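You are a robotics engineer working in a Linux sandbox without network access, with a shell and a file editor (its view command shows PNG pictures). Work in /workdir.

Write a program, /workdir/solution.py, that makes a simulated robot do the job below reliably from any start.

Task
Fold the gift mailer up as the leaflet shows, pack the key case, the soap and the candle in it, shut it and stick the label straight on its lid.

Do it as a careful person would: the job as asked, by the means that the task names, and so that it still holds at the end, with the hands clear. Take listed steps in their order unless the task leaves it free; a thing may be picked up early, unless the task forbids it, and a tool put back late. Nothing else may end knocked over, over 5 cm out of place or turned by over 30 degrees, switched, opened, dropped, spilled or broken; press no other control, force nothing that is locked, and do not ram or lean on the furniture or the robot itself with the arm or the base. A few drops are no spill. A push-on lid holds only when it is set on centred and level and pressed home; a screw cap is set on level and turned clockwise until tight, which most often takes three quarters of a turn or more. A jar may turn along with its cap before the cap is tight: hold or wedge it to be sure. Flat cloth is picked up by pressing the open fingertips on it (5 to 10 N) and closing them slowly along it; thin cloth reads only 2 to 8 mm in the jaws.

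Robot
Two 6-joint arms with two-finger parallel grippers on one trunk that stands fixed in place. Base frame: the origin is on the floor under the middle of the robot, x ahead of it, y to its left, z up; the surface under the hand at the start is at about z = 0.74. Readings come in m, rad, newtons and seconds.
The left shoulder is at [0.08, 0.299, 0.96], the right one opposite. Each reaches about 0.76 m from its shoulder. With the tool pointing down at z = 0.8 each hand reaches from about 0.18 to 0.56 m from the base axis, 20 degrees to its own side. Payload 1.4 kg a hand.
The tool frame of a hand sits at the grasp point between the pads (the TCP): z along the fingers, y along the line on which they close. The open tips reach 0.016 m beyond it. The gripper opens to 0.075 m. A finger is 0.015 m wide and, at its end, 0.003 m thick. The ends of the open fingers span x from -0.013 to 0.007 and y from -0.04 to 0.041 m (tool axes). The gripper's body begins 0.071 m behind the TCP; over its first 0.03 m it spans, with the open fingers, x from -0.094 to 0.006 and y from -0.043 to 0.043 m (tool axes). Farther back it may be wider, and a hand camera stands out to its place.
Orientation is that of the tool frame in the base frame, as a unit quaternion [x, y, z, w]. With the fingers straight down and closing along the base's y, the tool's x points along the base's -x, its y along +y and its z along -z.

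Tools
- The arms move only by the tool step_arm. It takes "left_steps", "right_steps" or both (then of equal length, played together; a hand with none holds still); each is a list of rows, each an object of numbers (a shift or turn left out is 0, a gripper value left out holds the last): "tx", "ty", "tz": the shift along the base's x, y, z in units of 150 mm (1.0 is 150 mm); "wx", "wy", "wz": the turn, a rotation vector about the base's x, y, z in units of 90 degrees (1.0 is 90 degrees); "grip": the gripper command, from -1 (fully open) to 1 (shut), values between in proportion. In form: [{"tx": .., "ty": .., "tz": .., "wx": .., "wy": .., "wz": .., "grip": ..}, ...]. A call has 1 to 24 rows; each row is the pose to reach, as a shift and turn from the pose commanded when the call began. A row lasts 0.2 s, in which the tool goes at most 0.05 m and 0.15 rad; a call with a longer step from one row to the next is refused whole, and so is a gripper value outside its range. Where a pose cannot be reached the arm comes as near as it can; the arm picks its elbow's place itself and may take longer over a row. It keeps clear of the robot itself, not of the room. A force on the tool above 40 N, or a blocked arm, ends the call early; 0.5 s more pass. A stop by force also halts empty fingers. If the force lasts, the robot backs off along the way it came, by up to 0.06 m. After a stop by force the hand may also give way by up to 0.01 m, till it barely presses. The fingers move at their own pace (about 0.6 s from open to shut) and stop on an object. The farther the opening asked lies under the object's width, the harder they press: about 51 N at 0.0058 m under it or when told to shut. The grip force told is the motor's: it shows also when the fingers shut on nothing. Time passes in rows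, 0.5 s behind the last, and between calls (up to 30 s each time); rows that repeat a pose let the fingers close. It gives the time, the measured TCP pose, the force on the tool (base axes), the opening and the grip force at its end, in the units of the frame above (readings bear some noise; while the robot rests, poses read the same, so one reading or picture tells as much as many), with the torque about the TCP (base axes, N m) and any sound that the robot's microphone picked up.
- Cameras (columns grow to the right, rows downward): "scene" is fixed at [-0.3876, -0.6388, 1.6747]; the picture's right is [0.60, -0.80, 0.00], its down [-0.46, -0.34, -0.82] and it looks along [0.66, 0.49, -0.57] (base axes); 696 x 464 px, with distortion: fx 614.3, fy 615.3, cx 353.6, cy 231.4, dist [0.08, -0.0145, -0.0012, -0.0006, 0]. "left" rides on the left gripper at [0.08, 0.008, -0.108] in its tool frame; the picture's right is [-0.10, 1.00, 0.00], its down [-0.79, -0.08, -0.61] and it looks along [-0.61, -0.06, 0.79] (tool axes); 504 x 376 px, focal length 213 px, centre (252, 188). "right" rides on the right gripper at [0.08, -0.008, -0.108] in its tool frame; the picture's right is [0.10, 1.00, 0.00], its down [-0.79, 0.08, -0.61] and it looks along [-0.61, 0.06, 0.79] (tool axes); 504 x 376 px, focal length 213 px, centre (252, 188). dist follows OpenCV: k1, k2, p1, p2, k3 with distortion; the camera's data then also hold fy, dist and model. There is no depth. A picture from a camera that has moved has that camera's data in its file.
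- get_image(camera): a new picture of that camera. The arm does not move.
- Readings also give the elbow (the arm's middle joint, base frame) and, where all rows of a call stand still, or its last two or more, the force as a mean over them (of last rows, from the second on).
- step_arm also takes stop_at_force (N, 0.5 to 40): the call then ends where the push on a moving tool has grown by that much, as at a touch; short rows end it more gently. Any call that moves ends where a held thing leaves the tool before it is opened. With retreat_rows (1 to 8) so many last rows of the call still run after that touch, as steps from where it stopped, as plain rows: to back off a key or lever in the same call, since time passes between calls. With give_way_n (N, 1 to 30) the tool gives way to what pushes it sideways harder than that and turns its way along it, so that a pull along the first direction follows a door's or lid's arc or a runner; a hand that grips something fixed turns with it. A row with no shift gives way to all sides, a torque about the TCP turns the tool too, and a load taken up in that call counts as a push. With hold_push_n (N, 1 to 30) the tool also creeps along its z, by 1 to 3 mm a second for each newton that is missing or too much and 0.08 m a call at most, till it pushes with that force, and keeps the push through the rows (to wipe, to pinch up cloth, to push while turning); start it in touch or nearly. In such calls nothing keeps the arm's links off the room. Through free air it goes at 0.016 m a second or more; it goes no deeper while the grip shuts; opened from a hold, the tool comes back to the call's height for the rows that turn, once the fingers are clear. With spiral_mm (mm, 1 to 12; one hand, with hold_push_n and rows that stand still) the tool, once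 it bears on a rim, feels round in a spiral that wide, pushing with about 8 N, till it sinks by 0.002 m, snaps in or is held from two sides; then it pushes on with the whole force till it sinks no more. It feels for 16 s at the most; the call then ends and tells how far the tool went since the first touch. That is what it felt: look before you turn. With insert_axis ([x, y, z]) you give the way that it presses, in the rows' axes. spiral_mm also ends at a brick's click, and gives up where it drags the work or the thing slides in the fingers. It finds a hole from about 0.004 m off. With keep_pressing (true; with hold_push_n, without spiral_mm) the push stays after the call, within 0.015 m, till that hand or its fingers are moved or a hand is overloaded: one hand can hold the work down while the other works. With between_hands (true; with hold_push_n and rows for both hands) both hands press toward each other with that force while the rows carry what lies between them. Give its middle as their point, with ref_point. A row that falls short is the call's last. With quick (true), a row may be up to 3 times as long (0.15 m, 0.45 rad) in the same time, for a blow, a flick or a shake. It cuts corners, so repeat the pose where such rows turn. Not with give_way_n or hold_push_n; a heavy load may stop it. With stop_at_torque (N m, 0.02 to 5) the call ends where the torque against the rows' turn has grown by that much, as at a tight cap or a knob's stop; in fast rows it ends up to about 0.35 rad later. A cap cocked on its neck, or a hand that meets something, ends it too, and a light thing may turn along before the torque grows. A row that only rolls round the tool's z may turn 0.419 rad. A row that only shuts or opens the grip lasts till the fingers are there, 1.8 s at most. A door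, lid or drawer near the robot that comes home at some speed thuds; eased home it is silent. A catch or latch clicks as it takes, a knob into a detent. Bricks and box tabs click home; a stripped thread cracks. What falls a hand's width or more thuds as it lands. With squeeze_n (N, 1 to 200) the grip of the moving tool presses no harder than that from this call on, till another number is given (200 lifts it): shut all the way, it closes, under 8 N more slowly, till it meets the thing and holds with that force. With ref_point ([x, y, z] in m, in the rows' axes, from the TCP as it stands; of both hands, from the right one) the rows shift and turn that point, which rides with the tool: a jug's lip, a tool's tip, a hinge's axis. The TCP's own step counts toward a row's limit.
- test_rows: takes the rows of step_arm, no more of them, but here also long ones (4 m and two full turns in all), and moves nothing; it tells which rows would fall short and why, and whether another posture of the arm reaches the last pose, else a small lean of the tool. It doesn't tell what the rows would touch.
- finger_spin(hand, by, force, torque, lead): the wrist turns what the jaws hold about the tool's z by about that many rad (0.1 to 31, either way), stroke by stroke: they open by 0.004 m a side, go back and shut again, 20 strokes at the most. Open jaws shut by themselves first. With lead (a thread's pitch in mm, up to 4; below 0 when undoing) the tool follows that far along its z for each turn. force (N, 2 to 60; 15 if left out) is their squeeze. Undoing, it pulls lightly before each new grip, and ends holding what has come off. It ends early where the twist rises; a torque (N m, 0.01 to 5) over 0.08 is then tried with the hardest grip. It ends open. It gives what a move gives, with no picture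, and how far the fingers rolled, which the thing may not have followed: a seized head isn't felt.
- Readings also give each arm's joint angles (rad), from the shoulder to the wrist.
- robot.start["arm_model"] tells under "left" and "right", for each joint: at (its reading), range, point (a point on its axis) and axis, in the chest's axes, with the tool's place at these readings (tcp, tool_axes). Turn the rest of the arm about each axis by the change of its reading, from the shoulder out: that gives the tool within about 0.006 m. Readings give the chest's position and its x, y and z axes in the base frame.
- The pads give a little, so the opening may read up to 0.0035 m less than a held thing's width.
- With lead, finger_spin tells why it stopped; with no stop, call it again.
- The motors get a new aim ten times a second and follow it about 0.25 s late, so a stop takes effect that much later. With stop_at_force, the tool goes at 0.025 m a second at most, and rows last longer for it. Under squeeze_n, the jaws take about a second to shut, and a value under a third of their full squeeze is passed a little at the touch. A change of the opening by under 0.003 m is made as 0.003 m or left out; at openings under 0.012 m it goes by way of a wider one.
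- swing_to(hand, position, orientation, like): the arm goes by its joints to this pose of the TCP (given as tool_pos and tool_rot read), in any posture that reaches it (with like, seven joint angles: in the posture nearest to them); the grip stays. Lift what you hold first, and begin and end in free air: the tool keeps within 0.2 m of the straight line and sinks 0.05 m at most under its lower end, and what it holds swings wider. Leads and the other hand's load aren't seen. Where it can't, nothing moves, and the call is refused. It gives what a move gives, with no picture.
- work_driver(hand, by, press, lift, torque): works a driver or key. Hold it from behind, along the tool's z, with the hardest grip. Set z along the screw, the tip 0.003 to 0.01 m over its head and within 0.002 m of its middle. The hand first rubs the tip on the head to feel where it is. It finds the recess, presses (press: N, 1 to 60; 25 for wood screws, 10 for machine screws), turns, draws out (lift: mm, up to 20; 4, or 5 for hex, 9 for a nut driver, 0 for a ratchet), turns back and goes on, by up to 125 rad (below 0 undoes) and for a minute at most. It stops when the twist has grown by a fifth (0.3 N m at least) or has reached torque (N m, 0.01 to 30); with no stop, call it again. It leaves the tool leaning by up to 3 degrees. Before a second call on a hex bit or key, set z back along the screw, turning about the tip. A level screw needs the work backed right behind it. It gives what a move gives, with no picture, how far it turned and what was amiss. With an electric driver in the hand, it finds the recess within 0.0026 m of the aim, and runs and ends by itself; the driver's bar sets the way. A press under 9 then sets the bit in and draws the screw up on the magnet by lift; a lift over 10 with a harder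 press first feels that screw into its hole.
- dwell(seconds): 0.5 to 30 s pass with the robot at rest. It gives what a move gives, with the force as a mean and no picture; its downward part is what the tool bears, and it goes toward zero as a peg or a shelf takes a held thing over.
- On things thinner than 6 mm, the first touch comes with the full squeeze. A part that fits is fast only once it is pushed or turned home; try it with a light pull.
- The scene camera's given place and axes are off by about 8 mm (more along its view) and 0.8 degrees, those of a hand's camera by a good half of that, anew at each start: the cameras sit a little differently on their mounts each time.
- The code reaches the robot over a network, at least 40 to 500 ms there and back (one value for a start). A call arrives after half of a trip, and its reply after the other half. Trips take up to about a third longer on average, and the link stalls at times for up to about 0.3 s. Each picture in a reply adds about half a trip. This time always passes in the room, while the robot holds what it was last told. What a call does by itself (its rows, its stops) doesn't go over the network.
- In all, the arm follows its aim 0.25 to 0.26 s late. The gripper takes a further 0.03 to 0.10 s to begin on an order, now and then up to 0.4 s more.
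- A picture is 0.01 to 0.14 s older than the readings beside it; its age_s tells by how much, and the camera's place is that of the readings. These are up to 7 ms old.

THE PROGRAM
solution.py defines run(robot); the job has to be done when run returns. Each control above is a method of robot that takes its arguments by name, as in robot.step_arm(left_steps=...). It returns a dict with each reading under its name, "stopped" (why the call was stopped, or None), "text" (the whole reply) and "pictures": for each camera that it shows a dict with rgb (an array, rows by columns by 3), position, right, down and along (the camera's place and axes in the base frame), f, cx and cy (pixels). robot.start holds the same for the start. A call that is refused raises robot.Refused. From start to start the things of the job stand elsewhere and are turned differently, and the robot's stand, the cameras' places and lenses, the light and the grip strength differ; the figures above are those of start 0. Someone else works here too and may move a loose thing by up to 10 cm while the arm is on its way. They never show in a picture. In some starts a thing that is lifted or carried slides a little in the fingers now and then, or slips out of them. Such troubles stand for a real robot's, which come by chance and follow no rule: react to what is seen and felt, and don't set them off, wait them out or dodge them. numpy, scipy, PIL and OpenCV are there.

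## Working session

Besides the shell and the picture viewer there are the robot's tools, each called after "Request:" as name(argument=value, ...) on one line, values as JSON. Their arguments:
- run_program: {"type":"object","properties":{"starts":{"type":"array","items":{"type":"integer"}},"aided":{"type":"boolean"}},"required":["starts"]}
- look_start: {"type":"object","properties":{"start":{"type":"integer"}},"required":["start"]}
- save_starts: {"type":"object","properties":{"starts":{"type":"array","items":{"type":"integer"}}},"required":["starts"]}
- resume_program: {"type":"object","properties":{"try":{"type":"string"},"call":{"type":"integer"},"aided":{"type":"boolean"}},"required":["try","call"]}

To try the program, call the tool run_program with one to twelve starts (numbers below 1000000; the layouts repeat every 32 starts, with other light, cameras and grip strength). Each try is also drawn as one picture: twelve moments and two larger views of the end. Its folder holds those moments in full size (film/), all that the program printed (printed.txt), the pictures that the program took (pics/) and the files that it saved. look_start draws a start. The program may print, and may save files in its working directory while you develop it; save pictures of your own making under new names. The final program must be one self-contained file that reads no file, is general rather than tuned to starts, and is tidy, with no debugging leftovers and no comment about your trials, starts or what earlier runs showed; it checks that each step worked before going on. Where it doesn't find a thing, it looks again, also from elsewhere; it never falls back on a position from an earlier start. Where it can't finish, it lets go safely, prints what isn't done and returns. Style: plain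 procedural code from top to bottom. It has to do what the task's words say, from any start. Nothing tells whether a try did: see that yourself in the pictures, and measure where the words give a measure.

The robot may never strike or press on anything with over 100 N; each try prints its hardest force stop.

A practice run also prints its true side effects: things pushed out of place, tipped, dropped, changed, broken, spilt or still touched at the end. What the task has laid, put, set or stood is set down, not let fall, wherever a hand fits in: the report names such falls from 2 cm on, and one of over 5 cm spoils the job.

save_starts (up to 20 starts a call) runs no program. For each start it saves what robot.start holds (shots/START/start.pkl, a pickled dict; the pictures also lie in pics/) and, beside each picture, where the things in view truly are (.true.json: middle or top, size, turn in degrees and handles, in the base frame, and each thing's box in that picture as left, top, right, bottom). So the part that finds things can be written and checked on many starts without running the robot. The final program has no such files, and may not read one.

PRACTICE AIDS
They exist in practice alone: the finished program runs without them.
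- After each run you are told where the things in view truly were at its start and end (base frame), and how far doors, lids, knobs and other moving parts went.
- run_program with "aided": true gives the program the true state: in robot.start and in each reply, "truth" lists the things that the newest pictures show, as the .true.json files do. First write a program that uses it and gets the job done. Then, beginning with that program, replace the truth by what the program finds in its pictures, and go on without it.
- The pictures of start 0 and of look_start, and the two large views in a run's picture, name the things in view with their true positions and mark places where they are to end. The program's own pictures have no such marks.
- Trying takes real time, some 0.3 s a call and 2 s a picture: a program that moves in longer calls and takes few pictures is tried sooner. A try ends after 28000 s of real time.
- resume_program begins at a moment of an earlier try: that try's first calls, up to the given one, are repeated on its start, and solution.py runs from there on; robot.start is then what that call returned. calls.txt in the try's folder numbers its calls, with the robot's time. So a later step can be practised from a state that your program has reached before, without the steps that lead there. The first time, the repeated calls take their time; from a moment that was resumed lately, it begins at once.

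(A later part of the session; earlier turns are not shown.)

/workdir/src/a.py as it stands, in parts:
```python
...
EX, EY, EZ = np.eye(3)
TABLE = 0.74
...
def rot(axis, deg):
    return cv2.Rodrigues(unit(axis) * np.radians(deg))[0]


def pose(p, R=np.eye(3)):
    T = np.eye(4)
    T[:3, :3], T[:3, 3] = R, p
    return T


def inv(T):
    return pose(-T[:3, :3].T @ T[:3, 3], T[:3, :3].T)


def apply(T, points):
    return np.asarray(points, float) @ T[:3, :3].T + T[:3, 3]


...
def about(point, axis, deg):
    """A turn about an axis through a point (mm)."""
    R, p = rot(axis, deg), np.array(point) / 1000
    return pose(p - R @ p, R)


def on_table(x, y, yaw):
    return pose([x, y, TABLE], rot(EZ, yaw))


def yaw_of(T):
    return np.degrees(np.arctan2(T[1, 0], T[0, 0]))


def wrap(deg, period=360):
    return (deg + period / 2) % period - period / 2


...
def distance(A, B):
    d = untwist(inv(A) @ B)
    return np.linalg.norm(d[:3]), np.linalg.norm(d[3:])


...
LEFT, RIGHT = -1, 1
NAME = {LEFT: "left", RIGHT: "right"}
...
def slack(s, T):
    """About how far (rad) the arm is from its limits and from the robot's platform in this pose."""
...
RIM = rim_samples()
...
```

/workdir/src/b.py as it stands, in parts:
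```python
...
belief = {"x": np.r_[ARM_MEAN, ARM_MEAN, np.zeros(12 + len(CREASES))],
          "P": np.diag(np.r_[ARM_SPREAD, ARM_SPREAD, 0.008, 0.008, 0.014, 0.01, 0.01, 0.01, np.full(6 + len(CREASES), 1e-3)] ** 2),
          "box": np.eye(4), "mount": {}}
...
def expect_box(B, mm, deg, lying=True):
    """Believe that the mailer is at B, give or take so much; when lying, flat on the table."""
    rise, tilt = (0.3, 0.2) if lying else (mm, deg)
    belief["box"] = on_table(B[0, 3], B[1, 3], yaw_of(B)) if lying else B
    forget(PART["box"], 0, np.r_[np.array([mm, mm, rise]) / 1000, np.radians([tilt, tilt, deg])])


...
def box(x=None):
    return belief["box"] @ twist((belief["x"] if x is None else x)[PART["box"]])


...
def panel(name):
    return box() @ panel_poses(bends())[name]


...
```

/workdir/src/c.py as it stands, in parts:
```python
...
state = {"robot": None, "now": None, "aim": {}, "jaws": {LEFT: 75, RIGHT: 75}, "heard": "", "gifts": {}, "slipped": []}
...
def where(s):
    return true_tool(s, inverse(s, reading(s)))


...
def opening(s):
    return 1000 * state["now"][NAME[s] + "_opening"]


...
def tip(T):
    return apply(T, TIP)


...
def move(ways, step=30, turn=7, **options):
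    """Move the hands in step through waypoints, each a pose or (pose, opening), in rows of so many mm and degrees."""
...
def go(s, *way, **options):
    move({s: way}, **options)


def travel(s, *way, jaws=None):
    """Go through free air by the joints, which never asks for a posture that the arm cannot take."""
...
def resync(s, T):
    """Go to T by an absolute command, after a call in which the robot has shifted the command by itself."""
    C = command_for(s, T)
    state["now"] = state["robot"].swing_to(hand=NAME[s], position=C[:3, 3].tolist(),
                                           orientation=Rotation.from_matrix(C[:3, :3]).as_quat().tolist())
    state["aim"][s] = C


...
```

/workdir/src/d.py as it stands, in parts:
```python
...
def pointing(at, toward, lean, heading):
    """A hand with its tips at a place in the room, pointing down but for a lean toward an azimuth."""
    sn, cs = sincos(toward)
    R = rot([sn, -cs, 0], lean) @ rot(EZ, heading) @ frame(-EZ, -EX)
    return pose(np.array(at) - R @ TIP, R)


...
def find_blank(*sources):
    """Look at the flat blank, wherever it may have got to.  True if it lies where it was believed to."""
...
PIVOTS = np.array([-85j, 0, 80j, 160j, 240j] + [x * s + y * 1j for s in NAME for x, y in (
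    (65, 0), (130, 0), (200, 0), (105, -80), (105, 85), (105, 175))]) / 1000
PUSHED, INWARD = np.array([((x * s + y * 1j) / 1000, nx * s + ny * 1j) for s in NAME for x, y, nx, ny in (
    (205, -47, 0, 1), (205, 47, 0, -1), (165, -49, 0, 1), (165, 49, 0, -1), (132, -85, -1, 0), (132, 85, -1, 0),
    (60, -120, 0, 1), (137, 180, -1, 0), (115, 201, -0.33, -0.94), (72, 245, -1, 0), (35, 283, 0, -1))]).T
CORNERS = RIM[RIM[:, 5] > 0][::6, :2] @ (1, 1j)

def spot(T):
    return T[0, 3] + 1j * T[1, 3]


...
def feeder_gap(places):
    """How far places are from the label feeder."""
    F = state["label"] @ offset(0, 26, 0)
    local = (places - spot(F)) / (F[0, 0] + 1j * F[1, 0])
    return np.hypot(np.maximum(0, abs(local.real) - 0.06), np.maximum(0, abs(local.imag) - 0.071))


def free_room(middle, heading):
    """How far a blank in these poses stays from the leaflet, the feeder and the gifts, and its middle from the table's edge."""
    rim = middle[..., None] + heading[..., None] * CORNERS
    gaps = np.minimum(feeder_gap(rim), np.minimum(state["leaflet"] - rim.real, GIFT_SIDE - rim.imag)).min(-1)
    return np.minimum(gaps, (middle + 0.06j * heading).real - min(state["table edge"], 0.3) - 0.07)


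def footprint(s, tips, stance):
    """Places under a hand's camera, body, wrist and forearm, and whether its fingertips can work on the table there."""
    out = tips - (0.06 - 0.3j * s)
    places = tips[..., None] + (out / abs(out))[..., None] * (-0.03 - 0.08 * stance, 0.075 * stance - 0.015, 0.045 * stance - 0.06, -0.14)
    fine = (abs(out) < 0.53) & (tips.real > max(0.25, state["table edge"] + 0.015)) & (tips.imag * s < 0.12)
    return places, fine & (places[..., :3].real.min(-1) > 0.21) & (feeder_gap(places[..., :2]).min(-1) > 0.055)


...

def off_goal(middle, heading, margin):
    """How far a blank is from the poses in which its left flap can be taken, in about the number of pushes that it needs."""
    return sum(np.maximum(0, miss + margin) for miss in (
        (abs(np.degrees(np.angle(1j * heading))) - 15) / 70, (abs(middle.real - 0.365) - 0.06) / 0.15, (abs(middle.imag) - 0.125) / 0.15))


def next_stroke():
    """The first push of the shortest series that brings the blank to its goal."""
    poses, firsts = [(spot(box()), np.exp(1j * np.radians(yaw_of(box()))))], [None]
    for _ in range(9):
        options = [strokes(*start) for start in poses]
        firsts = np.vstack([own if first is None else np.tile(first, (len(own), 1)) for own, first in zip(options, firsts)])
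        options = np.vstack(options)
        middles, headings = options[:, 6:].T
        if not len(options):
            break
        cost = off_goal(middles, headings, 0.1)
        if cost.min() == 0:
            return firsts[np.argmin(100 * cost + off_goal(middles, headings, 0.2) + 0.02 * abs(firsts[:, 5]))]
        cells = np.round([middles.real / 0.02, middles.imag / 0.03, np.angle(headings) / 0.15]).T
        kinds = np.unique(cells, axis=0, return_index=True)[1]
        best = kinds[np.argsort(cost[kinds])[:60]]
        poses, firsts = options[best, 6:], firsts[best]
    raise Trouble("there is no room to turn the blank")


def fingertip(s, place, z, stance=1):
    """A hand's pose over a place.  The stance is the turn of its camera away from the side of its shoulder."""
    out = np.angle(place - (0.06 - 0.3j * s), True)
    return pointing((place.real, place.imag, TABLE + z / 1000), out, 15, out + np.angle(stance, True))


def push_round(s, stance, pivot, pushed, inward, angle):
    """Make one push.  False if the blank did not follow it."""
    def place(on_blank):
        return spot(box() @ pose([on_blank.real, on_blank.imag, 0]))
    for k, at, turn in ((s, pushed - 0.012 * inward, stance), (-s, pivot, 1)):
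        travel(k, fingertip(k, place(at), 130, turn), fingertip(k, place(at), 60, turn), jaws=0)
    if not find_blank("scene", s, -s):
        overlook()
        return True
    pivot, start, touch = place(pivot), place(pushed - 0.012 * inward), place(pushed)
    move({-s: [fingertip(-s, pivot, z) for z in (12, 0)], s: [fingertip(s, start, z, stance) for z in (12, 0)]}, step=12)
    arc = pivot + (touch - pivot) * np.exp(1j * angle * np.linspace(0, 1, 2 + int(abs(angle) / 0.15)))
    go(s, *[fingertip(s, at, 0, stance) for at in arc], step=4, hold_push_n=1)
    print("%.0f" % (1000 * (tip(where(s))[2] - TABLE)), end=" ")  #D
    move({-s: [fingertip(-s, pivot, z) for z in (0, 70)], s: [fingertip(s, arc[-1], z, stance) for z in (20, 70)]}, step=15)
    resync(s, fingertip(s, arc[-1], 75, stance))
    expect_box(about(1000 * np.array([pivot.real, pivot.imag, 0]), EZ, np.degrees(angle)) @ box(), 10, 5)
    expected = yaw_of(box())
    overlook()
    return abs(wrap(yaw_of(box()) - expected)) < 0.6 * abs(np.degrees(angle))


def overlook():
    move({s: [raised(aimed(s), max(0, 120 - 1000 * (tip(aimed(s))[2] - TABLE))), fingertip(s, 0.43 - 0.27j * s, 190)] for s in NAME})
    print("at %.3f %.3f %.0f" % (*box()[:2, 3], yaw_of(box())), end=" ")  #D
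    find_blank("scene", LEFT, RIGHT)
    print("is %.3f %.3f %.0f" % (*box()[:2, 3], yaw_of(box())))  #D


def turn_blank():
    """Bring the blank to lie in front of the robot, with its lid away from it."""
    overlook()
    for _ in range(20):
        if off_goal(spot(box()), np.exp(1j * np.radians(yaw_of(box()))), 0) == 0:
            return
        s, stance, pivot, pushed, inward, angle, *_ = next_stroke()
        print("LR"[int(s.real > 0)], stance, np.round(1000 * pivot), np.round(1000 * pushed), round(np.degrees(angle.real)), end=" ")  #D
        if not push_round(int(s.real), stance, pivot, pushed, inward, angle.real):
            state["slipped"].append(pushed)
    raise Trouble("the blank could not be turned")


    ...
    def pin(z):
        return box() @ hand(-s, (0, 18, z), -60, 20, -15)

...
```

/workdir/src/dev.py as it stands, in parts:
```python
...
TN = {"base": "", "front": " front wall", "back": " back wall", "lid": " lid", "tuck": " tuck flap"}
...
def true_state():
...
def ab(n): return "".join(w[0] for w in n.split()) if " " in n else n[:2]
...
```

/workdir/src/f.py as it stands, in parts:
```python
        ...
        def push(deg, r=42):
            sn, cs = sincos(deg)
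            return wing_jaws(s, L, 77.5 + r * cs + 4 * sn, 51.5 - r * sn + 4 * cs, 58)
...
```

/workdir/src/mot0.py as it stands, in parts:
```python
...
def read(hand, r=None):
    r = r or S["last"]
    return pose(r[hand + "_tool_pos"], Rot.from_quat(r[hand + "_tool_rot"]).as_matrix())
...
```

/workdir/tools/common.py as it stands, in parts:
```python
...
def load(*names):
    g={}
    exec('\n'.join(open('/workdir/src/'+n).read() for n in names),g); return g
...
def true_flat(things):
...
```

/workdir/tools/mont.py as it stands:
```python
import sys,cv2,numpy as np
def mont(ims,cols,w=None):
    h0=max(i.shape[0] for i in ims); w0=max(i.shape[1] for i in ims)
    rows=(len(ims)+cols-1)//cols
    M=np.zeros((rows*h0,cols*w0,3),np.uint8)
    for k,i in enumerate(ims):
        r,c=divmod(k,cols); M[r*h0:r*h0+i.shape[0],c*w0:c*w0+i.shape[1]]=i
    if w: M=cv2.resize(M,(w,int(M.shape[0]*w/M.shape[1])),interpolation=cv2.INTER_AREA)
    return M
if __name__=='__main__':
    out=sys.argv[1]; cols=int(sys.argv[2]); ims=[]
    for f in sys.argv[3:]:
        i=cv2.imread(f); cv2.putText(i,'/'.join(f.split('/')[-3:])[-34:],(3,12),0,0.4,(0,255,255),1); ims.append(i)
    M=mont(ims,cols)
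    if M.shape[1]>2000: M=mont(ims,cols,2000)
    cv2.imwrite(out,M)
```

```bash
cd /workdir; for s in 0 14 7; do echo "== $s"; cut -c1-260 runs/060_start$s/printed.txt; done; ls -l --time-style=full-iso runs/060_start*/log.pkl runs/060_start0/solution.py | cut -c30-
```

```text
== 0
7 leaflet 0.660 survey [0 0 -0|0 -0 -0] 
label (0.41, -0.33, 6, 0) 0.50 -0.34
can 52 soa 45 at 0.314 0.069 -92 is 0.314 0.069 -92
flap 2.1 NOFIT 72 NOFIT 73 lifted [2 -1 -12|0 5 -0] 
wall 2.7 NOFIT 79 NOFIT 80 handed [2 -1 2|0 0 -0] 
NOFIT 84 book [5 -2 1|-2 1 -0] 
wing 2.0 <-8 146 30> creased [1 -2 1|-1 0 0] fr=-3 lbe=-24
laid [0 0 3|0 1 -0] fr=86 ba=76 rbe=-14
MARK laid 111
<172> <168> ears [-0 2 1|0 0 -0] fr=85 lfe=97/91 ba=68 li=-2 rbe=-13
<94 41 11> <91 67 91> <90 67 110> <90 67 113> <83 70> <90 68 112> <83 70> <90 67 112> <82 69> FAILED Trouble('no click') [('run', 1793), ('fold_box', 1227), ('roll_side', 1179)]
== 14
7 leaflet 0.776 survey [0 -0 -0|-0 -0 0] 
label (0.41, -0.33, 6, 0) 0.50 -0.34
key 47 soa 45 can 52 at 0.411 -0.047 -108 is 0.410 -0.047 -108
L (1+0j) (65+0j) (-205+47j) 20 0 at 0.388 -0.044 -88 is 0.389 -0.043 -91
flap 2.0 lifted [-7 3 -3|-0 0 0] ba=3 li=-3
wall 2.6 NOFIT 111 handed [-2 2 -1|-0 -0 0] 
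book [-0 2 0|-0 0 -1] 
wing 2.0 <-5 97? 27> creased [-4 3 -0|-1 -0 -1] lbe=-30 lw=-2 li=-5
laid [-1 -3 2|-2 -0 0] rbe=-18 fr=83 ba=77 li=-4
MARK laid 139
<169> <54> ears [-2 -2 1|-0 0 0] rbe=-18 fr=87 ba=94 lfe=96 li=-3
<10 132 10> <4 76 0> <4 76 0> <4 76 0> <88 71> <4 76 0> <88 73> <4 76 0> <89 73> FAILED Trouble('no click') [('run', 1793), ('fold_box', 1227), ('roll_side', 1179)]
== 7
7 leaflet 0.760 survey [0 0 -0|0 -0 -0] 
label (0.41, -0.33, 6, 0) 0.38 -0.27
soa 45 can 0 FAILED Trouble('the candle is out of reach') [('run', 1792), ('park_gifts', 1500), ('park_gift', 1484), ('pick_gift', 1452)]
08590 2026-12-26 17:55:30.872174723 +0000 runs/060_start0/log.pkl
22330 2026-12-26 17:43:12.178401018 +0000 runs/060_start0/solution.py
33702 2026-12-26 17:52:29.580182865 +0000 runs/060_start1/log.pkl
78459 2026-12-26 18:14:40.724123085 +0000 runs/060_start12/log.pkl
49624 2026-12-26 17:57:09.624170288 +0000 runs/060_start14/log.pkl
19530 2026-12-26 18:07:31.104142378 +0000 runs/060_start22/log.pkl
27559 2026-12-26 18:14:10.952124422 +0000 runs/060_start25/log.pkl
75567 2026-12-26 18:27:01.760089805 +0000 runs/060_start29/log.pkl
98199 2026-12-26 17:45:46.900200949 +0000 runs/060_start7/log.pkl
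```

```bash
cd /workdir; cat > tools/tb.py <<'E'
# tb.py RUN mark from to panel... : angles, and tips in the TRUE box frame at each call (arm errors as believed at the mark)
import sys; sys.path.insert(0,'/workdir/tools')
from common import *
g=load('a.py','b.py','c.py','d.py','dev.py');np.set_printoptions(precision=0);globals().update({k:v for k,v in g.items() if not k.startswith('__')})
L,M,n0=pickle.load(open(glob.glob(f'/workdir/runs/{sys.argv[1]}*')[0]+'/log.pkl','rb'))
by={ab(n):n for n in TN};by['lid']='lid';by['li']='left inner'
a,b_=int(sys.argv[3]),int(sys.argv[4])
snaps=[(i+1+n0,e[3][2]) for i,e in enumerate(L) if e[3]]
st,b,d=M[sys.argv[2]][1] if sys.argv[2] in M else min(snaps,key=lambda k:abs(k[0]-a))[1]
belief.update(b);DEV.update(d);B=box()
for i in range(max(n0+1,a-8),b_+1):
    r=L[i-1-n0][1];DEV['truth']=r.get('truth',DEV.get('truth',[]));T,F=true_state();B=B if T is None else T
    if i<a or L[i-1-n0][0]=='get_image': continue
    state['now']=r
    print(i,L[i-1-n0][0][:2],'%.3f %.3f %.0f|%.0f %.0f %.0f'%(*B[:2,3],1000*(B[2,3]-TABLE),yaw_of(B),*np.degrees(np.arcsin(B[2,1::-1]))),'?'*(T is None),*[f"{k}={F.get(by[k],0):.0f}"+'?'*(by[k] not in DEV['fresh']) for k in sys.argv[5:]],
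      *[f"{NAME[s][0].upper()}{1000*apply(inv(B),tip(where(s)))}{opening(s):.0f}" for s in NAME if NAME[s]+'_tool_pos' in r])
E
python3 tools/tb.py 060_start0 laid 111 128 ba lid lbe lw; echo; python3 tools/tb.py 060_start14 laid 139 162 ba lid lbe lo; echo;  python3 tools/tb.py 060_start25 laid 151 166 ba lid lbe lo
```

```text
111 dw 0.397 0.028 3|-90 0 -2  ba=76 lid=-2 lbe=-18? lw=-0? L[-238.  -27.  190.]50 R[ 49. -55.  48.]3
112 st 0.397 0.029 3|-90 0 -2  ba=76 lid=-2? lbe=-18? lw=-0? L[-172.  -46.   75.]0 R[ 49. -55.  48.]3
113 st 0.402 0.025 2|-91 0 -1  ba=76 lid=-2? lbe=-18 lw=-0 L[-83. -24.  31.]0 R[ 48. -57.  48.]3
114 st 0.401 0.026 2|-91 0 -1  ba=76 lid=-2? lbe=-18 lw=-0? L[-55. -49.  30.]0 R[ 48. -57.  48.]3
115 dw 0.401 0.026 2|-90 0 -1  ba=76 lid=-2? lbe=-18 lw=-0? L[-55. -49.  31.]0 R[ 48. -57.  48.]3
116 st 0.401 0.026 2|-90 0 -1  ba=76? lid=-2? lbe=-18 lw=-0 L[-157.  -21.   46.]0 R[ 48. -57.  48.]3
117 st 0.401 0.026 2|-90 0 -1  ba=76 lid=-2? lbe=-18 lw=-0 L[-174.   46.   36.]0 R[ 48. -57.  48.]3
118 st 0.400 0.026 2|-90 0 -1  ba=84 lid=-2? lbe=61 lw=-0 L[-107.   24.   27.]0 R[ 48. -57.  48.]3
119 st 0.404 0.023 2|-91 0 -1  ba=64 lid=-2 lbe=168 lw=-0 L[-60.  51.  29.]0 R[ 48. -58.  48.]3
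120 dw 0.404 0.023 2|-92 0 -1  ba=64 lid=-2 lbe=168 lw=-0 L[-60.  50.  29.]0 R[ 48. -58.  48.]3
121 st 0.404 0.023 1|-91 0 -1  ba=64? lid=-2? lbe=94 lw=-0 L[-160.   14.   52.]0 R[ 48. -58.  48.]3
122 st 0.404 0.022 1|-92 0 -1  ba=68 lid=-2 lbe=94 lw=-1 L[-117.   67.  123.]0 R[ 47. -58.  48.]3
123 st 0.404 0.022 1|-92 0 -1  ba=68 lid=-2 lbe=94 lw=-1 L[-116.   61.  125.]0 R[ 48. -58.  48.]3
124 st 0.404 0.023 1|-91 0 -1  ba=68 lid=-2? lbe=94 lw=-1 L[-182.   55.  148.]0 R[ 48. -58.  48.]3
125 st 0.404 0.022 1|-91 0 -1  ba=68 lid=-2 lbe=94? lw=-1? L[-233.  -39.  196.]0 R[ 47. -58.  48.]3
128 st 0.450 0.016 91|-92 -17 -0  ba=71 lid=-2? lbe=94? lw=-1? L[-270.  -13.  -11.]0 R[ 48. -92.  26.]3

139 dw 0.397 0.024 2|-90 -2 0  ba=77 lid=-4 lbe=-30? lo=-2? L[-224.  -35.  197.]50 R[ 58. -56.  52.]3
140 st 0.397 0.024 2|-90 -2 -0  ba=77 lid=-4? lbe=-30? lo=0 L[-171.  -44.   77.]0 R[ 58. -56.  52.]3
141 st 0.401 0.021 2|-91 -2 0  ba=78 lid=-4? lbe=-18 lo=1 L[-81. -19.  31.]0 R[ 57. -57.  52.]3
142 st 0.396 0.022 1|-91 -1 0  ba=78 lid=-4? lbe=-18 lo=1 L[-54. -43.  31.]0 R[ 58. -55.  53.]3
143 dw 0.396 0.022 1|-91 -1 0  ba=78 lid=-4? lbe=-18 lo=1 L[-54. -43.  31.]0 R[ 57. -55.  53.]3
144 st 0.396 0.022 1|-91 -1 0  ba=78? lid=-4? lbe=-18 lo=1 L[-155.  -13.   48.]0 R[ 57. -55.  53.]3
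145 st 0.396 0.022 2|-91 -1 -0  ba=78? lid=-4? lbe=-18 lo=1 L[-171.   54.   39.]0 R[ 57. -55.  53.]3
146 st 0.389 0.020 1|-90 -0 0  ba=78? lid=-4? lbe=40 lo=0 L[-106.   40.   30.]0 R[ 57. -53.  52.]3
147 st 0.386 0.014 0|-94 -0 0  ba=74 lid=-3 lbe=54 lo=0 L[-74.  80.  28.]0 R[ 57. -50.  52.]3
148 dw 0.386 0.014 0|-94 -0 0  ba=74 lid=-3 lbe=54 lo=0 L[-74.  80.  28.]0 R[ 57. -50.  52.]3
149 st 0.383 0.023 1|-89 0 -0  ba=74? lid=-3? lbe=25 lo=-1 L[-153.   43.   49.]0 R[ 59. -50.  53.]3
150 st 0.385 0.023 1|-90 -0 -0  ba=94 lid=-3 lbe=25 lo=-1? L[-107.   97.  123.]0 R[ 59. -51.  52.]3
151 st 0.385 0.023 1|-90 -0 -0  ba=94 lid=-3 lbe=25 lo=-1? L[-108.   90.  124.]0 R[ 59. -51.  52.]3
152 st 0.385 0.023 1|-90 -0 -0  ba=94 lid=-3 lbe=25? lo=-1? L[-177.   87.  146.]0 R[ 59. -51.  52.]3
153 st 0.386 0.023 1|-90 -0 -1  ba=94 lid=-3 lbe=25? lo=-1? L[-223.  -14.  196.]0 R[ 59. -51.  53.]3
156 st 0.436 0.027 93|-89 -14 0  ba=94? lid=-3? lbe=25? lo=-1 L[-260.   -8.   -8.]0 R[ 58. -92.  32.]3
157 st 0.432 0.008 78|-91 -16 3  ba=94? lid=-3? lbe=25 lo=4 L[-223.   -7.   15.]0 R[ 56. -93.  32.]3
158 st 0.393 0.020 4|-90 -2 -0  ba=94? lid=-3? lbe=27 lo=14 L[-189.   -9.   66.]0 R[ 57. -56.  53.]3
159 st 0.394 0.021 3|-91 -1 -0  ba=94? lid=-3? lbe=28 lo=14 L[-188.  -10.   67.]0 R[ 57. -56.  53.]3
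160 st 0.392 0.020 4|-91 -2 -0  ba=94? lid=-3? lbe=28 lo=14 L[-189.   -9.   67.]0 R[ 57. -57.  53.]3
161 st 0.392 0.021 3|-91 -2 -0  ba=94? lid=-3? lbe=28 lo=14 L[-188.   -9.   67.]0 R[ 58. -56.  52.]3
162 st 0.393 0.022 2|-91 -1 -1  ba=94? lid=-3? lbe=28 lo=14 L[-187.   -9.   67.]0 R[ 57. -56.  52.]3

151 dw 0.395 0.068 3|-87 0 -2  ba=79 lid=-4 lbe=-36? lo=-2? L[-235.  -15.  189.]50 R[ 54. -54.  49.]3
152 st 0.395 0.068 3|-87 0 -2  ba=79 lid=-4? lbe=-36? lo=-2 L[-171.  -46.   75.]0 R[ 54. -54.  49.]3
153 st 0.398 0.067 3|-89 0 -1  ba=79 lid=-4? lbe=-26 lo=-1 L[-79. -21.  31.]0 R[ 53. -55.  49.]3
154 st 0.397 0.068 2|-88 0 -1  ba=79 lid=-4? lbe=-26 lo=-1 L[-52. -47.  30.]0 R[ 53. -54.  49.]3
155 dw 0.397 0.068 2|-88 0 -1  ba=79 lid=-4? lbe=-26 lo=-1 L[-51. -47.  30.]0 R[ 53. -54.  49.]3
156 st 0.397 0.068 3|-88 0 -1  ba=79? lid=-4? lbe=-26 lo=-1 L[-153.  -19.   46.]0 R[ 53. -54.  49.]3
157 st 0.397 0.068 2|-88 0 -1  ba=79? lid=-4? lbe=-26 lo=-1 L[-171.   47.   36.]0 R[ 53. -54.  49.]3
158 st 0.397 0.068 2|-88 0 -1  ba=90 lid=-4? lbe=62 lo=-1 L[-103.   26.   27.]0 R[ 53. -54.  49.]3
159 st 0.401 0.066 2|-89 0 -1  ba=69 lid=-4 lbe=172 lo=-1 L[-55.  51.  30.]0 R[ 53. -56.  49.]3
160 dw 0.402 0.066 2|-89 0 -1  ba=69 lid=-4 lbe=172 lo=-1 L[-55.  51.  30.]0 R[ 53. -56.  49.]3
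161 st 0.401 0.066 2|-89 0 -1  ba=69? lid=-4? lbe=98 lo=-1 L[-156.   15.   51.]0 R[ 53. -56.  49.]3
162 st 0.401 0.066 1|-89 -0 -1  ba=88 lid=-3 lbe=98 lo=-1? L[-112.   72.  124.]0 R[ 52. -56.  49.]3
163 st 0.401 0.066 1|-88 0 -1  ba=93 lid=-0 lbe=98 lo=-1? L[-111.   65.  124.]0 R[ 52. -56.  49.]3
164 st 0.401 0.066 1|-88 0 -1  ba=93 lid=-0 lbe=98? lo=-1? L[-179.   60.  149.]0 R[ 52. -56.  49.]3
165 st 0.401 0.066 1|-88 0 -1  ba=93 lid=-0 lbe=98? lo=-1? L[-233.  -22.  195.]0 R[ 52. -56.  49.]3
```

```bash
cd /workdir; python3 tools/pics.py 060_start14 2 1 - c154 c155; cp tmp/m.png tmp/a.png; python3 tools/pics.py 060_start25 2 1 - c166 c167; python3 -c "
import cv2,numpy as np
cv2.imwrite('tmp/m.png',np.vstack([cv2.imread('tmp/a.png'),cv2.imread('tmp/m.png')]))"
```

```text
37 pictures
80 pictures
```

View /workdir/tmp/m.png

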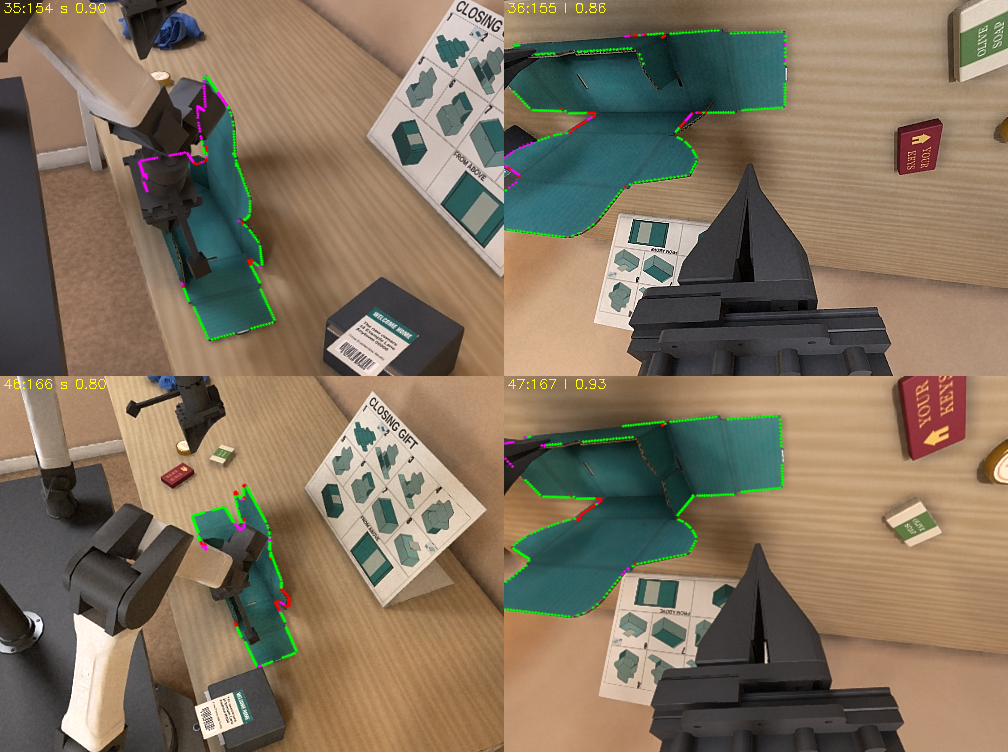

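```bash
cd /workdir; for s in 1 29 12 22; do echo "== $s"; sed -n '/ is /p' runs/060_start$s/printed.txt | cut -c1-150; done; python3 tools/pics.py 060_start0 3 0.8 - c72 c73 c79 c80 c84
```

```text
== 1
can 0 can 52 soa 45 at 0.483 0.041 118 is 0.484 0.041 118
L 1j (-105+175j) (165-49j) 30 -2 at 0.382 0.069 148 is 0.385 0.065 147
R -1j (-105-80j) (-132+85j) -15 1 at 0.388 0.099 132 is 0.386 0.099 132
L 1j 0j (165-49j) 20 -1 at 0.386 0.100 152 is 0.382 0.089 147
R (1+0j) (-130+0j) (-137+180j) -10 2 at 0.395 0.107 137 is 0.391 0.103 139
L 1j 0j (165-49j) 15 -1 at 0.391 0.104 154 is 0.388 0.096 151
R (1+0j) (-65+0j) (-137+180j) -10 2 at 0.394 0.106 141 is 0.392 0.104 144
L 1j 0j (165-49j) 10 -1 at 0.391 0.103 154 is 0.389 0.098 152
R (1+0j) (-65+0j) (-137+180j) -10 1 at 0.395 0.107 142 is 0.392 0.105 145
L 1j 0j (165-49j) 10 -1 at 0.392 0.105 155 is 0.389 0.100 153
== 29
key 47 STOP 28 stopped in row 3 (left hand):  key 47 can 52 at 0.504 -0.010 40 is 0.504 -0.010 41
R (1+0j) (105+85j) (-165-49j) -15 1 at 0.471 0.001 25 is 0.477 0.001 27
R -1j (105+175j) (-165-49j) -10 1 at 0.441 0.007 17 is 0.443 0.008 17
L -1j 80j (-72+245j) -25 4 at 0.408 0.005 -8 is 0.440 0.008 13
L (1+0j) 80j (72+245j) 20 1 at 0.466 0.019 33 is 0.454 0.014 29
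R -1j 0j (-165-49j) -25 2 at 0.453 0.014 4 is 0.450 0.025 9
L -1j (-65+0j) (-132+85j) -15 0 at 0.450 0.008 -6 is 0.456 0.014 -2
L -1j 0j (-137+180j) -20 4 at 0.456 0.014 -22 is 0.458 0.015 -5
L -1j -85j (-132+85j) -20 3 at 0.487 0.007 -25 is 0.488 0.009 -20
R -1j 80j (-165-49j) -15 4 at 0.469 0.019 -35 is 0.482 0.018 -28
L -1j 0j (-165-49j) -15 -0 at 0.482 0.018 -43 is 0.490 0.027 -39
L 1j (105-80j) (-165+49j) 20 1 at 0.448 0.008 -19 is 0.448 0.008 -18
R (1+0j) 160j (132-85j) -40 1 at 0.363 0.075 -58 is 0.366 0.073 -56
R (1+0j) 0j (205+47j) -35 -1 at 0.367 0.073 -90 is 0.354 0.070 -81
== 12
can 52 key 47 at 0.511 0.061 56 is 0.511 0.061 56
L -1j (-105-80j) (-132+85j) -20 1 at 0.557 0.056 36 is 0.559 0.057 37
R -1j 80j (-165-49j) -70 -2 at 0.467 0.055 -33 is 0.489 0.067 -25
L 1j -85j (-165+49j) 15 1 at 0.468 0.073 -10 is 0.473 0.068 -12
L 1j (-105-80j) (-72+245j) -20 4 at 0.484 0.023 -32 is 0.481 0.051 -21
L 1j -85j (-165+49j) 10 1 at 0.467 0.054 -11 is 0.469 0.051 -11
L 1j (-200+0j) (-72+245j) -15 3 at 0.452 0.002 -26 is 0.462 0.021 -21
L -1j 0j (-165-49j) -55 -13 at 0.462 0.021 -76 is 0.488 0.037 -56
L (1+0j) (105-80j) (-165+49j) 20 2 at 0.442 0.031 -36 is 0.447 0.031 -37
R (1+0j) 160j (132-85j) -30 2 at 0.395 0.096 -67 is 0.400 0.097 -65
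L 1j -85j (-137+180j) -20 2 at 0.408 0.068 -85 is 0.412 0.067 -84
== 22
soa 45 can 52 key 47 at 0.424 -0.115 -84 is 0.424 -0.116 -84
30 pictures
```

View /workdir/tmp/m.png

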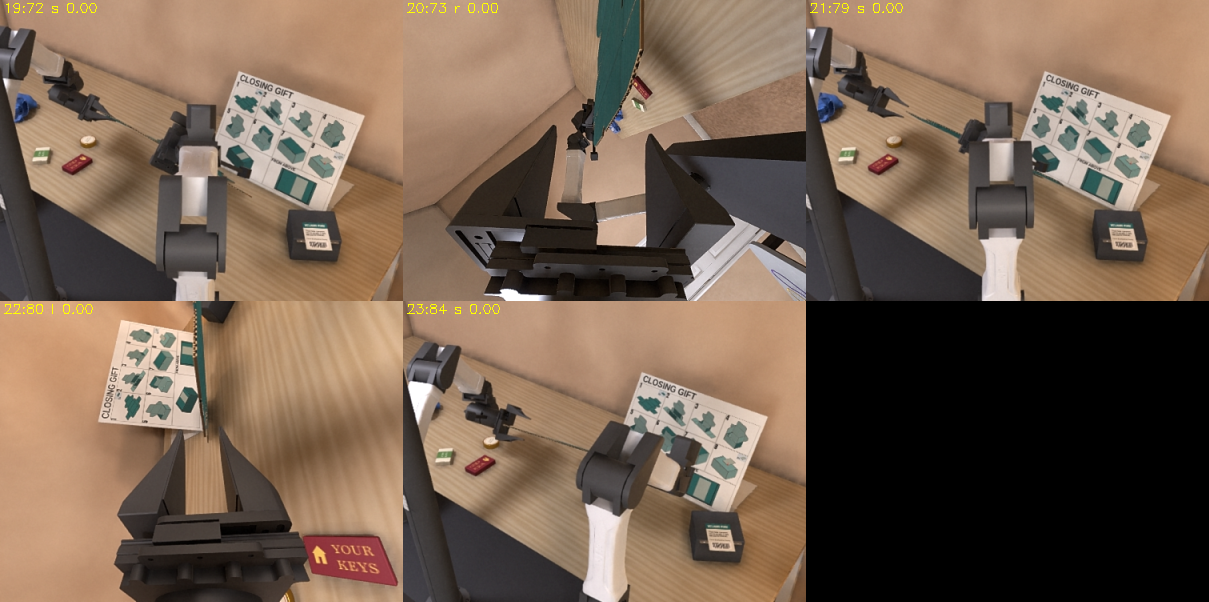

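```bash
cd /workdir; cat tmp/r2.py tools/common.py; cat > tmp/t.py <<'E'
import sys; sys.path.insert(0,'/workdir/tools')
from common import *
g=load('a.py','b.py','c.py','d.py');globals().update({k:v for k,v in g.items() if not k.startswith('__')})
for z in (0,60,100,130,190):
  o=''
  for lean in (0,10,15,20,30):
    for st in (0,90):
      rs=[r for r in np.arange(0.15,0.7,0.005) if slack(LEFT,pointing((0.06+r,0.3,TABLE+z/1000),0,lean,st))>0.08]
      o+=f' {lean}/{st}:{rs[0]:.3f}-{rs[-1]:.3f}'
  print(z,o)
E
python3 tmp/t.py
```

```text
import sys,time; sys.path.insert(0,'/workdir/tools')
from common import *
g=load('a.py','b.py','c.py','d.py','e.py','f.py','g.py','h.py');globals().update({k:v for k,v in g.items() if not k.startswith('__')})
TH=pickle.load(open('tmp/TH.pkl','rb'))
FOOT=[.64,.68,.76,.73,.68,.735,.66,.73,.70,.72,.73,.80,.78,.78,.78,.645,.735,.80,.735,.71,.755,.66,.715,.70,.78,.645,.765,.76,.765,.765,.665,.785]
for s in range(32):
    t=TH[s];B=true_flat(list(t.values()));expect_box(B,1,1);state['label']=pose(t['label']['centre'],rot(EZ,t['label']['yaw']));state['leaflet']=FOOT[s]
    state['table edge']=apply(box(), RIM[:, :3] * (1, 1, 0))[:, 0].min();o='%2d %.2f %.2f %4.0f:'%(s,*B[:2,3],yaw_of(B));t0=time.time()
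    for k in range(12):
        if off_goal(spot(box()), np.exp(1j * np.radians(yaw_of(box()))), 0) == 0: break
        try: r=next_stroke()
        except Trouble as e: o+=' STUCK';break
        expect_box(on_table(r[6].real,r[6].imag,np.degrees(np.angle(r[7]))),1,1);o+=' %s%.0f'%('LR'[int(r[0].real>0)],np.degrees(r[5].real))
    print(o,'-> %.2f %.2f %.0f'%(*box()[:2,3],yaw_of(box())),'%.1fs'%(time.time()-t0))
import sys,pickle,json,glob,os
sys.path.insert(0,'/workdir/tools')
from mont import mont
def load(*names):
    g={}
    exec('\n'.join(open('/workdir/src/'+n).read() for n in names),g); return g
import numpy as np
np.set_printoptions(precision=2,suppress=True,linewidth=170)
CEN={'':(0,0),' inside':(0,4),' back wall':(0,86),' front wall':(0,-86),' lid':(0,170.3),' tuck flap':(0,251)}
for s,n in((-1,' left'),(1,' right')):
    CEN.update({n+' back ear':(107.6*s,84.6),n+' front ear':(107.6*s,-84.6),n+' inner wall':(197.85*s,0),n+' lid wing':(102.2*s,170),n+' outer wall':(122.9*s,0),n+' wall top':(160.9*s,0)})
def true_flat(things):
    A=[];B=[]
    for t in things:
        k=t['name'][11:]
        if t['name'].startswith('gift mailer') and k in CEN: A.append(np.array(CEN[k])/1000);B.append(t.get('centre',t.get('top'))[:2])
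    A=np.array(A);B=np.array(B);a=A-A.mean(0);b=B-B.mean(0)
    y=np.arctan2((a[:,0]*b[:,1]-a[:,1]*b[:,0]).sum(),(a*b).sum())
    R=np.array([[np.cos(y),-np.sin(y),0],[np.sin(y),np.cos(y),0],[0,0,1]]);M=np.eye(4);M[:3,:3]=R;M[:2,3]=B.mean(0)-R[:2,:2]@A.mean(0);M[2,3]=0.74
    return M
def start_truth(s): return json.load(open(f'/workdir/shots/{s}/pics/000_scene.true.json'))['things']
import cv2
def scatter(x,y,c=None,w=270,h=140,line=False,title=''):
    im=np.full((h,w,3),255,'u1');x=np.array(x,float);y=np.array(y,float)
    x0,x1,y0,y1=x.min(),x.max()+1e-9,y.min(),y.max()+1e-9
    X=lambda v:int(40+(v-x0)/(x1-x0)*(w-48));Y=lambda v:int(h-16-(v-y0)/(y1-y0)*(h-24))
    if x0<0<x1: cv2.line(im,(X(0),0),(X(0),h),(200,200,200))
    if y0<0<y1: cv2.line(im,(0,Y(0)),(w,Y(0)),(200,200,200))
    col={'r':(0,0,255),'b':(255,0,0),'g':(0,160,0),'k':(0,0,0)}
    for i in range(len(x)): cv2.circle(im,(X(x[i]),Y(y[i])),2,col[c[i]] if c else (0,0,0),-1)
    for t,p in((f'{y1:.2f}',(0,12)),(f'{y0:.2f}',(0,h-16)),(f'{x0:.2f}',(36,h-3)),(f'{x1:.2f}',(w-40,h-3)),(title,(w//2-30,h-3))): cv2.putText(im,t,p,0,0.35,(0,0,0))
    cv2.rectangle(im,(0,0),(w-1,h-1),(128,128,128));return im
0  0/0:0.220-0.485 0/90:0.155-0.530 10/0:0.240-0.530 10/90:0.190-0.575 15/0:0.250-0.555 15/90:0.205-0.595 20/0:0.260-0.575 20/90:0.220-0.615 30/0:0.275-0.620 30/90:0.250-0.660
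60  0/0:0.220-0.475 0/90:0.155-0.520 10/0:0.240-0.520 10/90:0.190-0.565 15/0:0.250-0.545 15/90:0.205-0.590 20/0:0.260-0.570 20/90:0.220-0.610 30/0:0.275-0.615 30/90:0.250-0.655
100  0/0:0.150-0.465 0/90:0.155-0.510 10/0:0.150-0.510 10/90:0.190-0.555 15/0:0.250-0.535 15/90:0.205-0.580 20/0:0.260-0.560 20/90:0.220-0.605 30/0:0.275-0.605 30/90:0.250-0.645
130  0/0:0.150-0.450 0/90:0.155-0.495 10/0:0.150-0.505 10/90:0.190-0.550 15/0:0.160-0.525 15/90:0.205-0.570 20/0:0.180-0.550 20/90:0.220-0.595 30/0:0.275-0.595 30/90:0.250-0.640
190  0/0:0.150-0.400 0/90:0.155-0.445 10/0:0.150-0.470 10/90:0.190-0.520 15/0:0.160-0.500 15/90:0.205-0.545 20/0:0.180-0.525 20/90:0.220-0.570 30/0:0.210-0.575 30/90:0.250-0.620
```

```bash
cd /workdir; cp -r src tmp/src060; python3 - <<'E'
s=open('src/d.py').read()
a=s.index('PUSHED, INWARD =');b=s.index('CORNERS =')
s=s[:a]+'''PUSHED, INWARD = np.array([((x * s + y * 1j) / 1000, nx * s + ny * 1j) for s in NAME for x, y, nx, ny in (
    (210, -47, 0, 1), (210, 47, 0, -1), (160, -50, 0, 1), (160, 50, 0, -1), (132, -85, -1, 0), (132, 85, -1, 0), (60, -120, 0, 1),
    (129, 157, -0.79, 0.61), (137, 180, -1, 0), (115, 201, -0.33, -0.94), (72, 245, -1, 0), (35, 283, 0, -1))]).T
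'''+s[b:]
a=s.index('def footprint(');b=s.index('def off_goal(')
s=s[:a]+'''def lean_for(reach, stance):
    """How far a hand has to lean to touch the table so far from its shoulder."""
    return np.interp(reach, (0.46, 0.59) if stance == 1 else (0.5, 0.63), (0, 28))


def footprint(s, tips, stance):
    """Places under a hand's camera, body, wrist and forearm, and the room that it has to work on the table there."""
    out = tips - (0.06 - 0.3j * s)
    back = np.radians(lean_for(abs(out), stance))[..., None] * (0.124, 0.058, 0.18, 0.2)
    places = tips[..., None] + (out / abs(out))[..., None] * ((-0.08 * stance, 0.075 * stance, 0.045 * stance, -0.09) - back)
    return places, np.min([0.58 - abs(out), tips.real - max(0.22, state["table edge"] + 0.015), 0.12 - tips.imag * s,
                           places[..., :3].real.min(-1) - 0.21, feeder_gap(places[..., :2]).min(-1) - 0.055], 0)


def strokes(middle, heading, spare):
    """Each push that is possible with so much room to spare, as hand, stance, pivot, place on the rim, normal, angle,
    and the pose that it gives."""
    found, least = [], min(0.018 + spare, free_room(np.array(middle), np.array(heading)) - 0.001)
    for way in (1, -1):
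        angles = way * np.radians(np.arange(0, 101, 5))
        turn, pivots = np.exp(1j * angles), (middle + heading * PIVOTS)[:, None]
        middles = pivots + turn * (middle - pivots)
        lever = PUSHED - PIVOTS[:, None]
        free = free_room(middles, heading * turn) > least
        p, c = np.nonzero(((1j * way * lever / INWARD).real > 0.55 * abs(lever)) & (abs(lever) > 0.14)
                          & ~np.isin(PUSHED, state["slipped"][-3:]) & free[:, :3].all(1)[:, None])
        tips = pivots[p] + turn * heading * (lever[p, c] - 0.01 * INWARD[c])[:, None]
        for s in NAME:
            (pin, pin_room), out = footprint(-s, pivots[p], 1), tips - (0.06 - 0.3j * s)
            way_on = turn * heading * INWARD[c][:, None] / out * abs(out)
            for stance in (1, 1j, -1j):
                pusher, room = footprint(s, tips, stance)
                room = np.minimum(np.minimum(room, pin_room), abs(pusher[..., None] - pin[..., None, :]).min((-1, -2)) - 0.125)
                # The sloping side of a fingertip would ride up on the card, and so would one that leans into the push.
                grips = ((way_on / stance).real < 0.3) & (way_on.real * lean_for(abs(out), stance) < 3)
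                i, k = np.nonzero(np.logical_and.accumulate(free[p] & grips & (room > spare), 1)[:, 2:])
                found.append([s + 0 * i, stance + 0 * i, PIVOTS[p[i]], PUSHED[c[i]], INWARD[c[i]], angles[k + 2],
                              middles[p[i], k + 2], heading * turn[k + 2]])
    return np.hstack(found).T


'''+s[b:]
s=s.replace('''    for _ in range(9):
        options = [strokes(*start) for start in poses]''','''    for depth in range(9):
        options = [strokes(*start, 0.01 if depth else 0) for start in poses]''')
a=s.index('def fingertip(');b=s.index('def overlook(')
s=s[:a]+'''def fingertip(s, place, z, stance=1):
    """A hand's pose over a place.  The stance is the turn of its camera away from the side of its shoulder."""
    out = place - (0.06 - 0.3j * s)
    lean = lean_for(abs(out) + max(0, z - 50) / 2500, stance)
    return pointing((place.real, place.imag, TABLE + z / 1000), np.angle(out, True), lean, np.angle(out * stance, True))


def push_round(s, stance, pivot, pushed, inward, angle):
    """Make one push.  False if the blank did not follow it."""
    def place(on_blank):
        return spot(box() @ pose([on_blank.real, on_blank.imag, 0]))
    for k, at, turn in ((s, pushed - 0.012 * inward, stance), (-s, pivot, 1)):
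        travel(k, fingertip(k, place(at), 110, turn), fingertip(k, place(at), 60, turn), jaws=0)
    if not find_blank("scene", s, -s):
        overlook()
        return True
    pivot, start, touch = place(pivot), place(pushed - 0.012 * inward), place(pushed)
    move({-s: [fingertip(-s, pivot, z) for z in (12, -3)], s: [fingertip(s, start, z, stance) for z in (12, -2)]}, step=12)
    arc = pivot + (touch - pivot) * np.exp(1j * angle * np.linspace(0, 1, 2 + int(abs(angle) / 0.15)))
    zz = lambda k: print("%.0f" % (1000 * (tip(where(k))[2] - TABLE)), end=" ")  #D
    zz(-s); zz(s)  #D
    if state.get("mode"):
        go(s, *[fingertip(s, at, 0, stance) for at in arc], step=4, hold_push_n=1)
        zz(s); print("H lag%.0f" % (1000 * abs(spot(pose(tip(where(s)))) - arc[-1])), end=" ")  #D
        move({-s: [fingertip(-s, pivot, z) for z in (0, 70)], s: [fingertip(s, arc[-1], z, stance) for z in (20, 70)]}, step=15)
        resync(s, fingertip(s, arc[-1], 75, stance))
    else:
        go(s, *[fingertip(s, at, -3, stance) for at in arc], step=6)
        lag = arc[-1] - spot(pose(tip(where(s))))
        zz(s); print("P lag%.0f" % (1000 * abs(lag)), end=" ")  #D
        go(s, fingertip(s, arc[-1] + lag, -3, stance), step=6)
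        end = spot(pose(tip(where(s))))
        move({-s: [fingertip(-s, pivot, z) for z in (-3, -3, 70)], s: [fingertip(s, end, z, stance) for z in (-1, 20, 70)]}, step=15)
    expect_box(about(1000 * np.array([pivot.real, pivot.imag, 0]), EZ, np.degrees(angle)) @ box(), 10, 5)
    expected = box()
    overlook()
    print("miss %.0f %.0f" % (1000 * distance(expected, box())[0], np.sign(angle) * wrap(yaw_of(box()) - yaw_of(expected))))  #D
    return abs(wrap(yaw_of(box()) - yaw_of(expected))) < 0.6 * abs(np.degrees(angle))


'''+s[b:]
s=s.replace('''    print("at %.3f %.3f %.0f" % (*box()[:2, 3], yaw_of(box())), end=" ")  #D
''','').replace('''print("is %.3f %.3f %.0f" % (*box()[:2, 3], yaw_of(box())))  #D''','''print("is %.2f %.2f %.0f" % (*box()[:2, 3], yaw_of(box())), end=" ")  #D''')
s=s.replace('''print("LR"[int(s.real > 0)], stance, np.round(1000 * pivot), np.round(1000 * pushed), round(np.degrees(angle.real)), end=" ")  #D''','''print("LR"[int(s.real > 0)], round(np.angle(stance, True)), "%.0f,%.0f" % (1000 * pushed.real, 1000 * pushed.imag), round(np.degrees(angle.real)), end=": ")  #D''')
open('src/d.py','w').write(s)
E
cat > tmp/r2.py <<'E'
import sys,time; sys.path.insert(0,'/workdir/tools')
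from common import *
g=load('a.py','b.py','c.py','d.py','e.py','f.py','g.py','h.py');globals().update({k:v for k,v in g.items() if not k.startswith('__')})
TH=pickle.load(open('tmp/TH.pkl','rb'));rng=np.random.default_rng(1);noise=float(sys.argv[1])
FOOT=[.64,.68,.76,.73,.68,.735,.66,.73,.70,.72,.73,.80,.78,.78,.78,.645,.735,.80,.735,.71,.755,.66,.715,.70,.78,.645,.765,.76,.765,.765,.665,.785]
for s in range(int(sys.argv[2]),32,2):
    t=TH[s];B=true_flat(list(t.values()));expect_box(B,1,1);state['label']=pose(t['label']['centre'],rot(EZ,t['label']['yaw']));state['leaflet']=FOOT[s]
    state['table edge']=apply(box(), RIM[:, :3] * (1, 1, 0))[:, 0].min();o='%2d %.2f %.2f %4.0f:'%(s,*B[:2,3],yaw_of(B));t0=time.time()
    for k in range(14):
        if off_goal(spot(box()), np.exp(1j * np.radians(yaw_of(box()))), 0) == 0: break
        try: r=next_stroke()
        except Trouble as e: o+=' STUCK';break
        e=noise*rng.normal(size=3)
        expect_box(on_table(r[6].real+0.005*e[0],r[6].imag+0.005*e[1],np.degrees(np.angle(r[7]))+2*e[2]-2*noise*np.sign(r[5].real)),1,1);o+=' %s%.0f'%('LR'[int(r[0].real>0)],np.degrees(r[5].real))
    print(o,'%.0fs'%(time.time()-t0))
E
(python3 tmp/r2.py 1 0 > tmp/o1 &  python3 tmp/r2.py 1 1 > tmp/o2; wait); cat tmp/o1 tmp/o2
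```

```text
 0 0.32 0.07  -92: 0s
 2 0.47 -0.01 -172: R20 L60 1s
 4 0.38 0.09  -72: R-20 0s
 6 0.35 0.10 -125: L20 R15 1s
 8 0.48 0.20   95: L-55 R-30 L-10 L-25 R-35 L-40 10s
10 0.36 -0.03  -71: L-20 0s
12 0.52 0.06   56: R-45 R-65 L-40 2s
14 0.40 -0.05 -108: L20 0s
16 0.46 -0.10   30: L-25 L-50 R-50 2s
18 0.46 -0.09  -44: R-45 0s
20 0.40 -0.00 -112: L20 0s
22 0.42 -0.12  -84: 0s
24 0.47 -0.06  -67: L20 R-40 0s
26 0.46 -0.05  -14: L-10 R-65 1s
28 0.44 0.14 -144: L55 0s
30 0.32 0.02 -120: L30 0s
 1 0.48 0.04  119: L45 L60 R20 L30 4s
 3 0.37 -0.02  -97: 0s
 5 0.41 -0.12  -89: 0s
 7 0.42 0.04  -83: 0s
 9 0.35 0.01  -92: 0s
11 0.46 0.03 -104: L20 0s
13 0.39 -0.00  -65: L-25 0s
15 0.36 0.11 -122: L30 0s
17 0.47 0.06 -139: L45 0s
19 0.36 0.07 -133: L45 0s
21 0.35 -0.01  -85: 0s
23 0.38 0.06 -115: L25 0s
25 0.39 0.06 -148: L35 L25 1s
27 0.41 -0.04 -107: L15 0s
29 0.50 -0.00   41: L-30 R-30 R-35 R-40 5s
31 0.45 0.07  -78: R-15 0s
```

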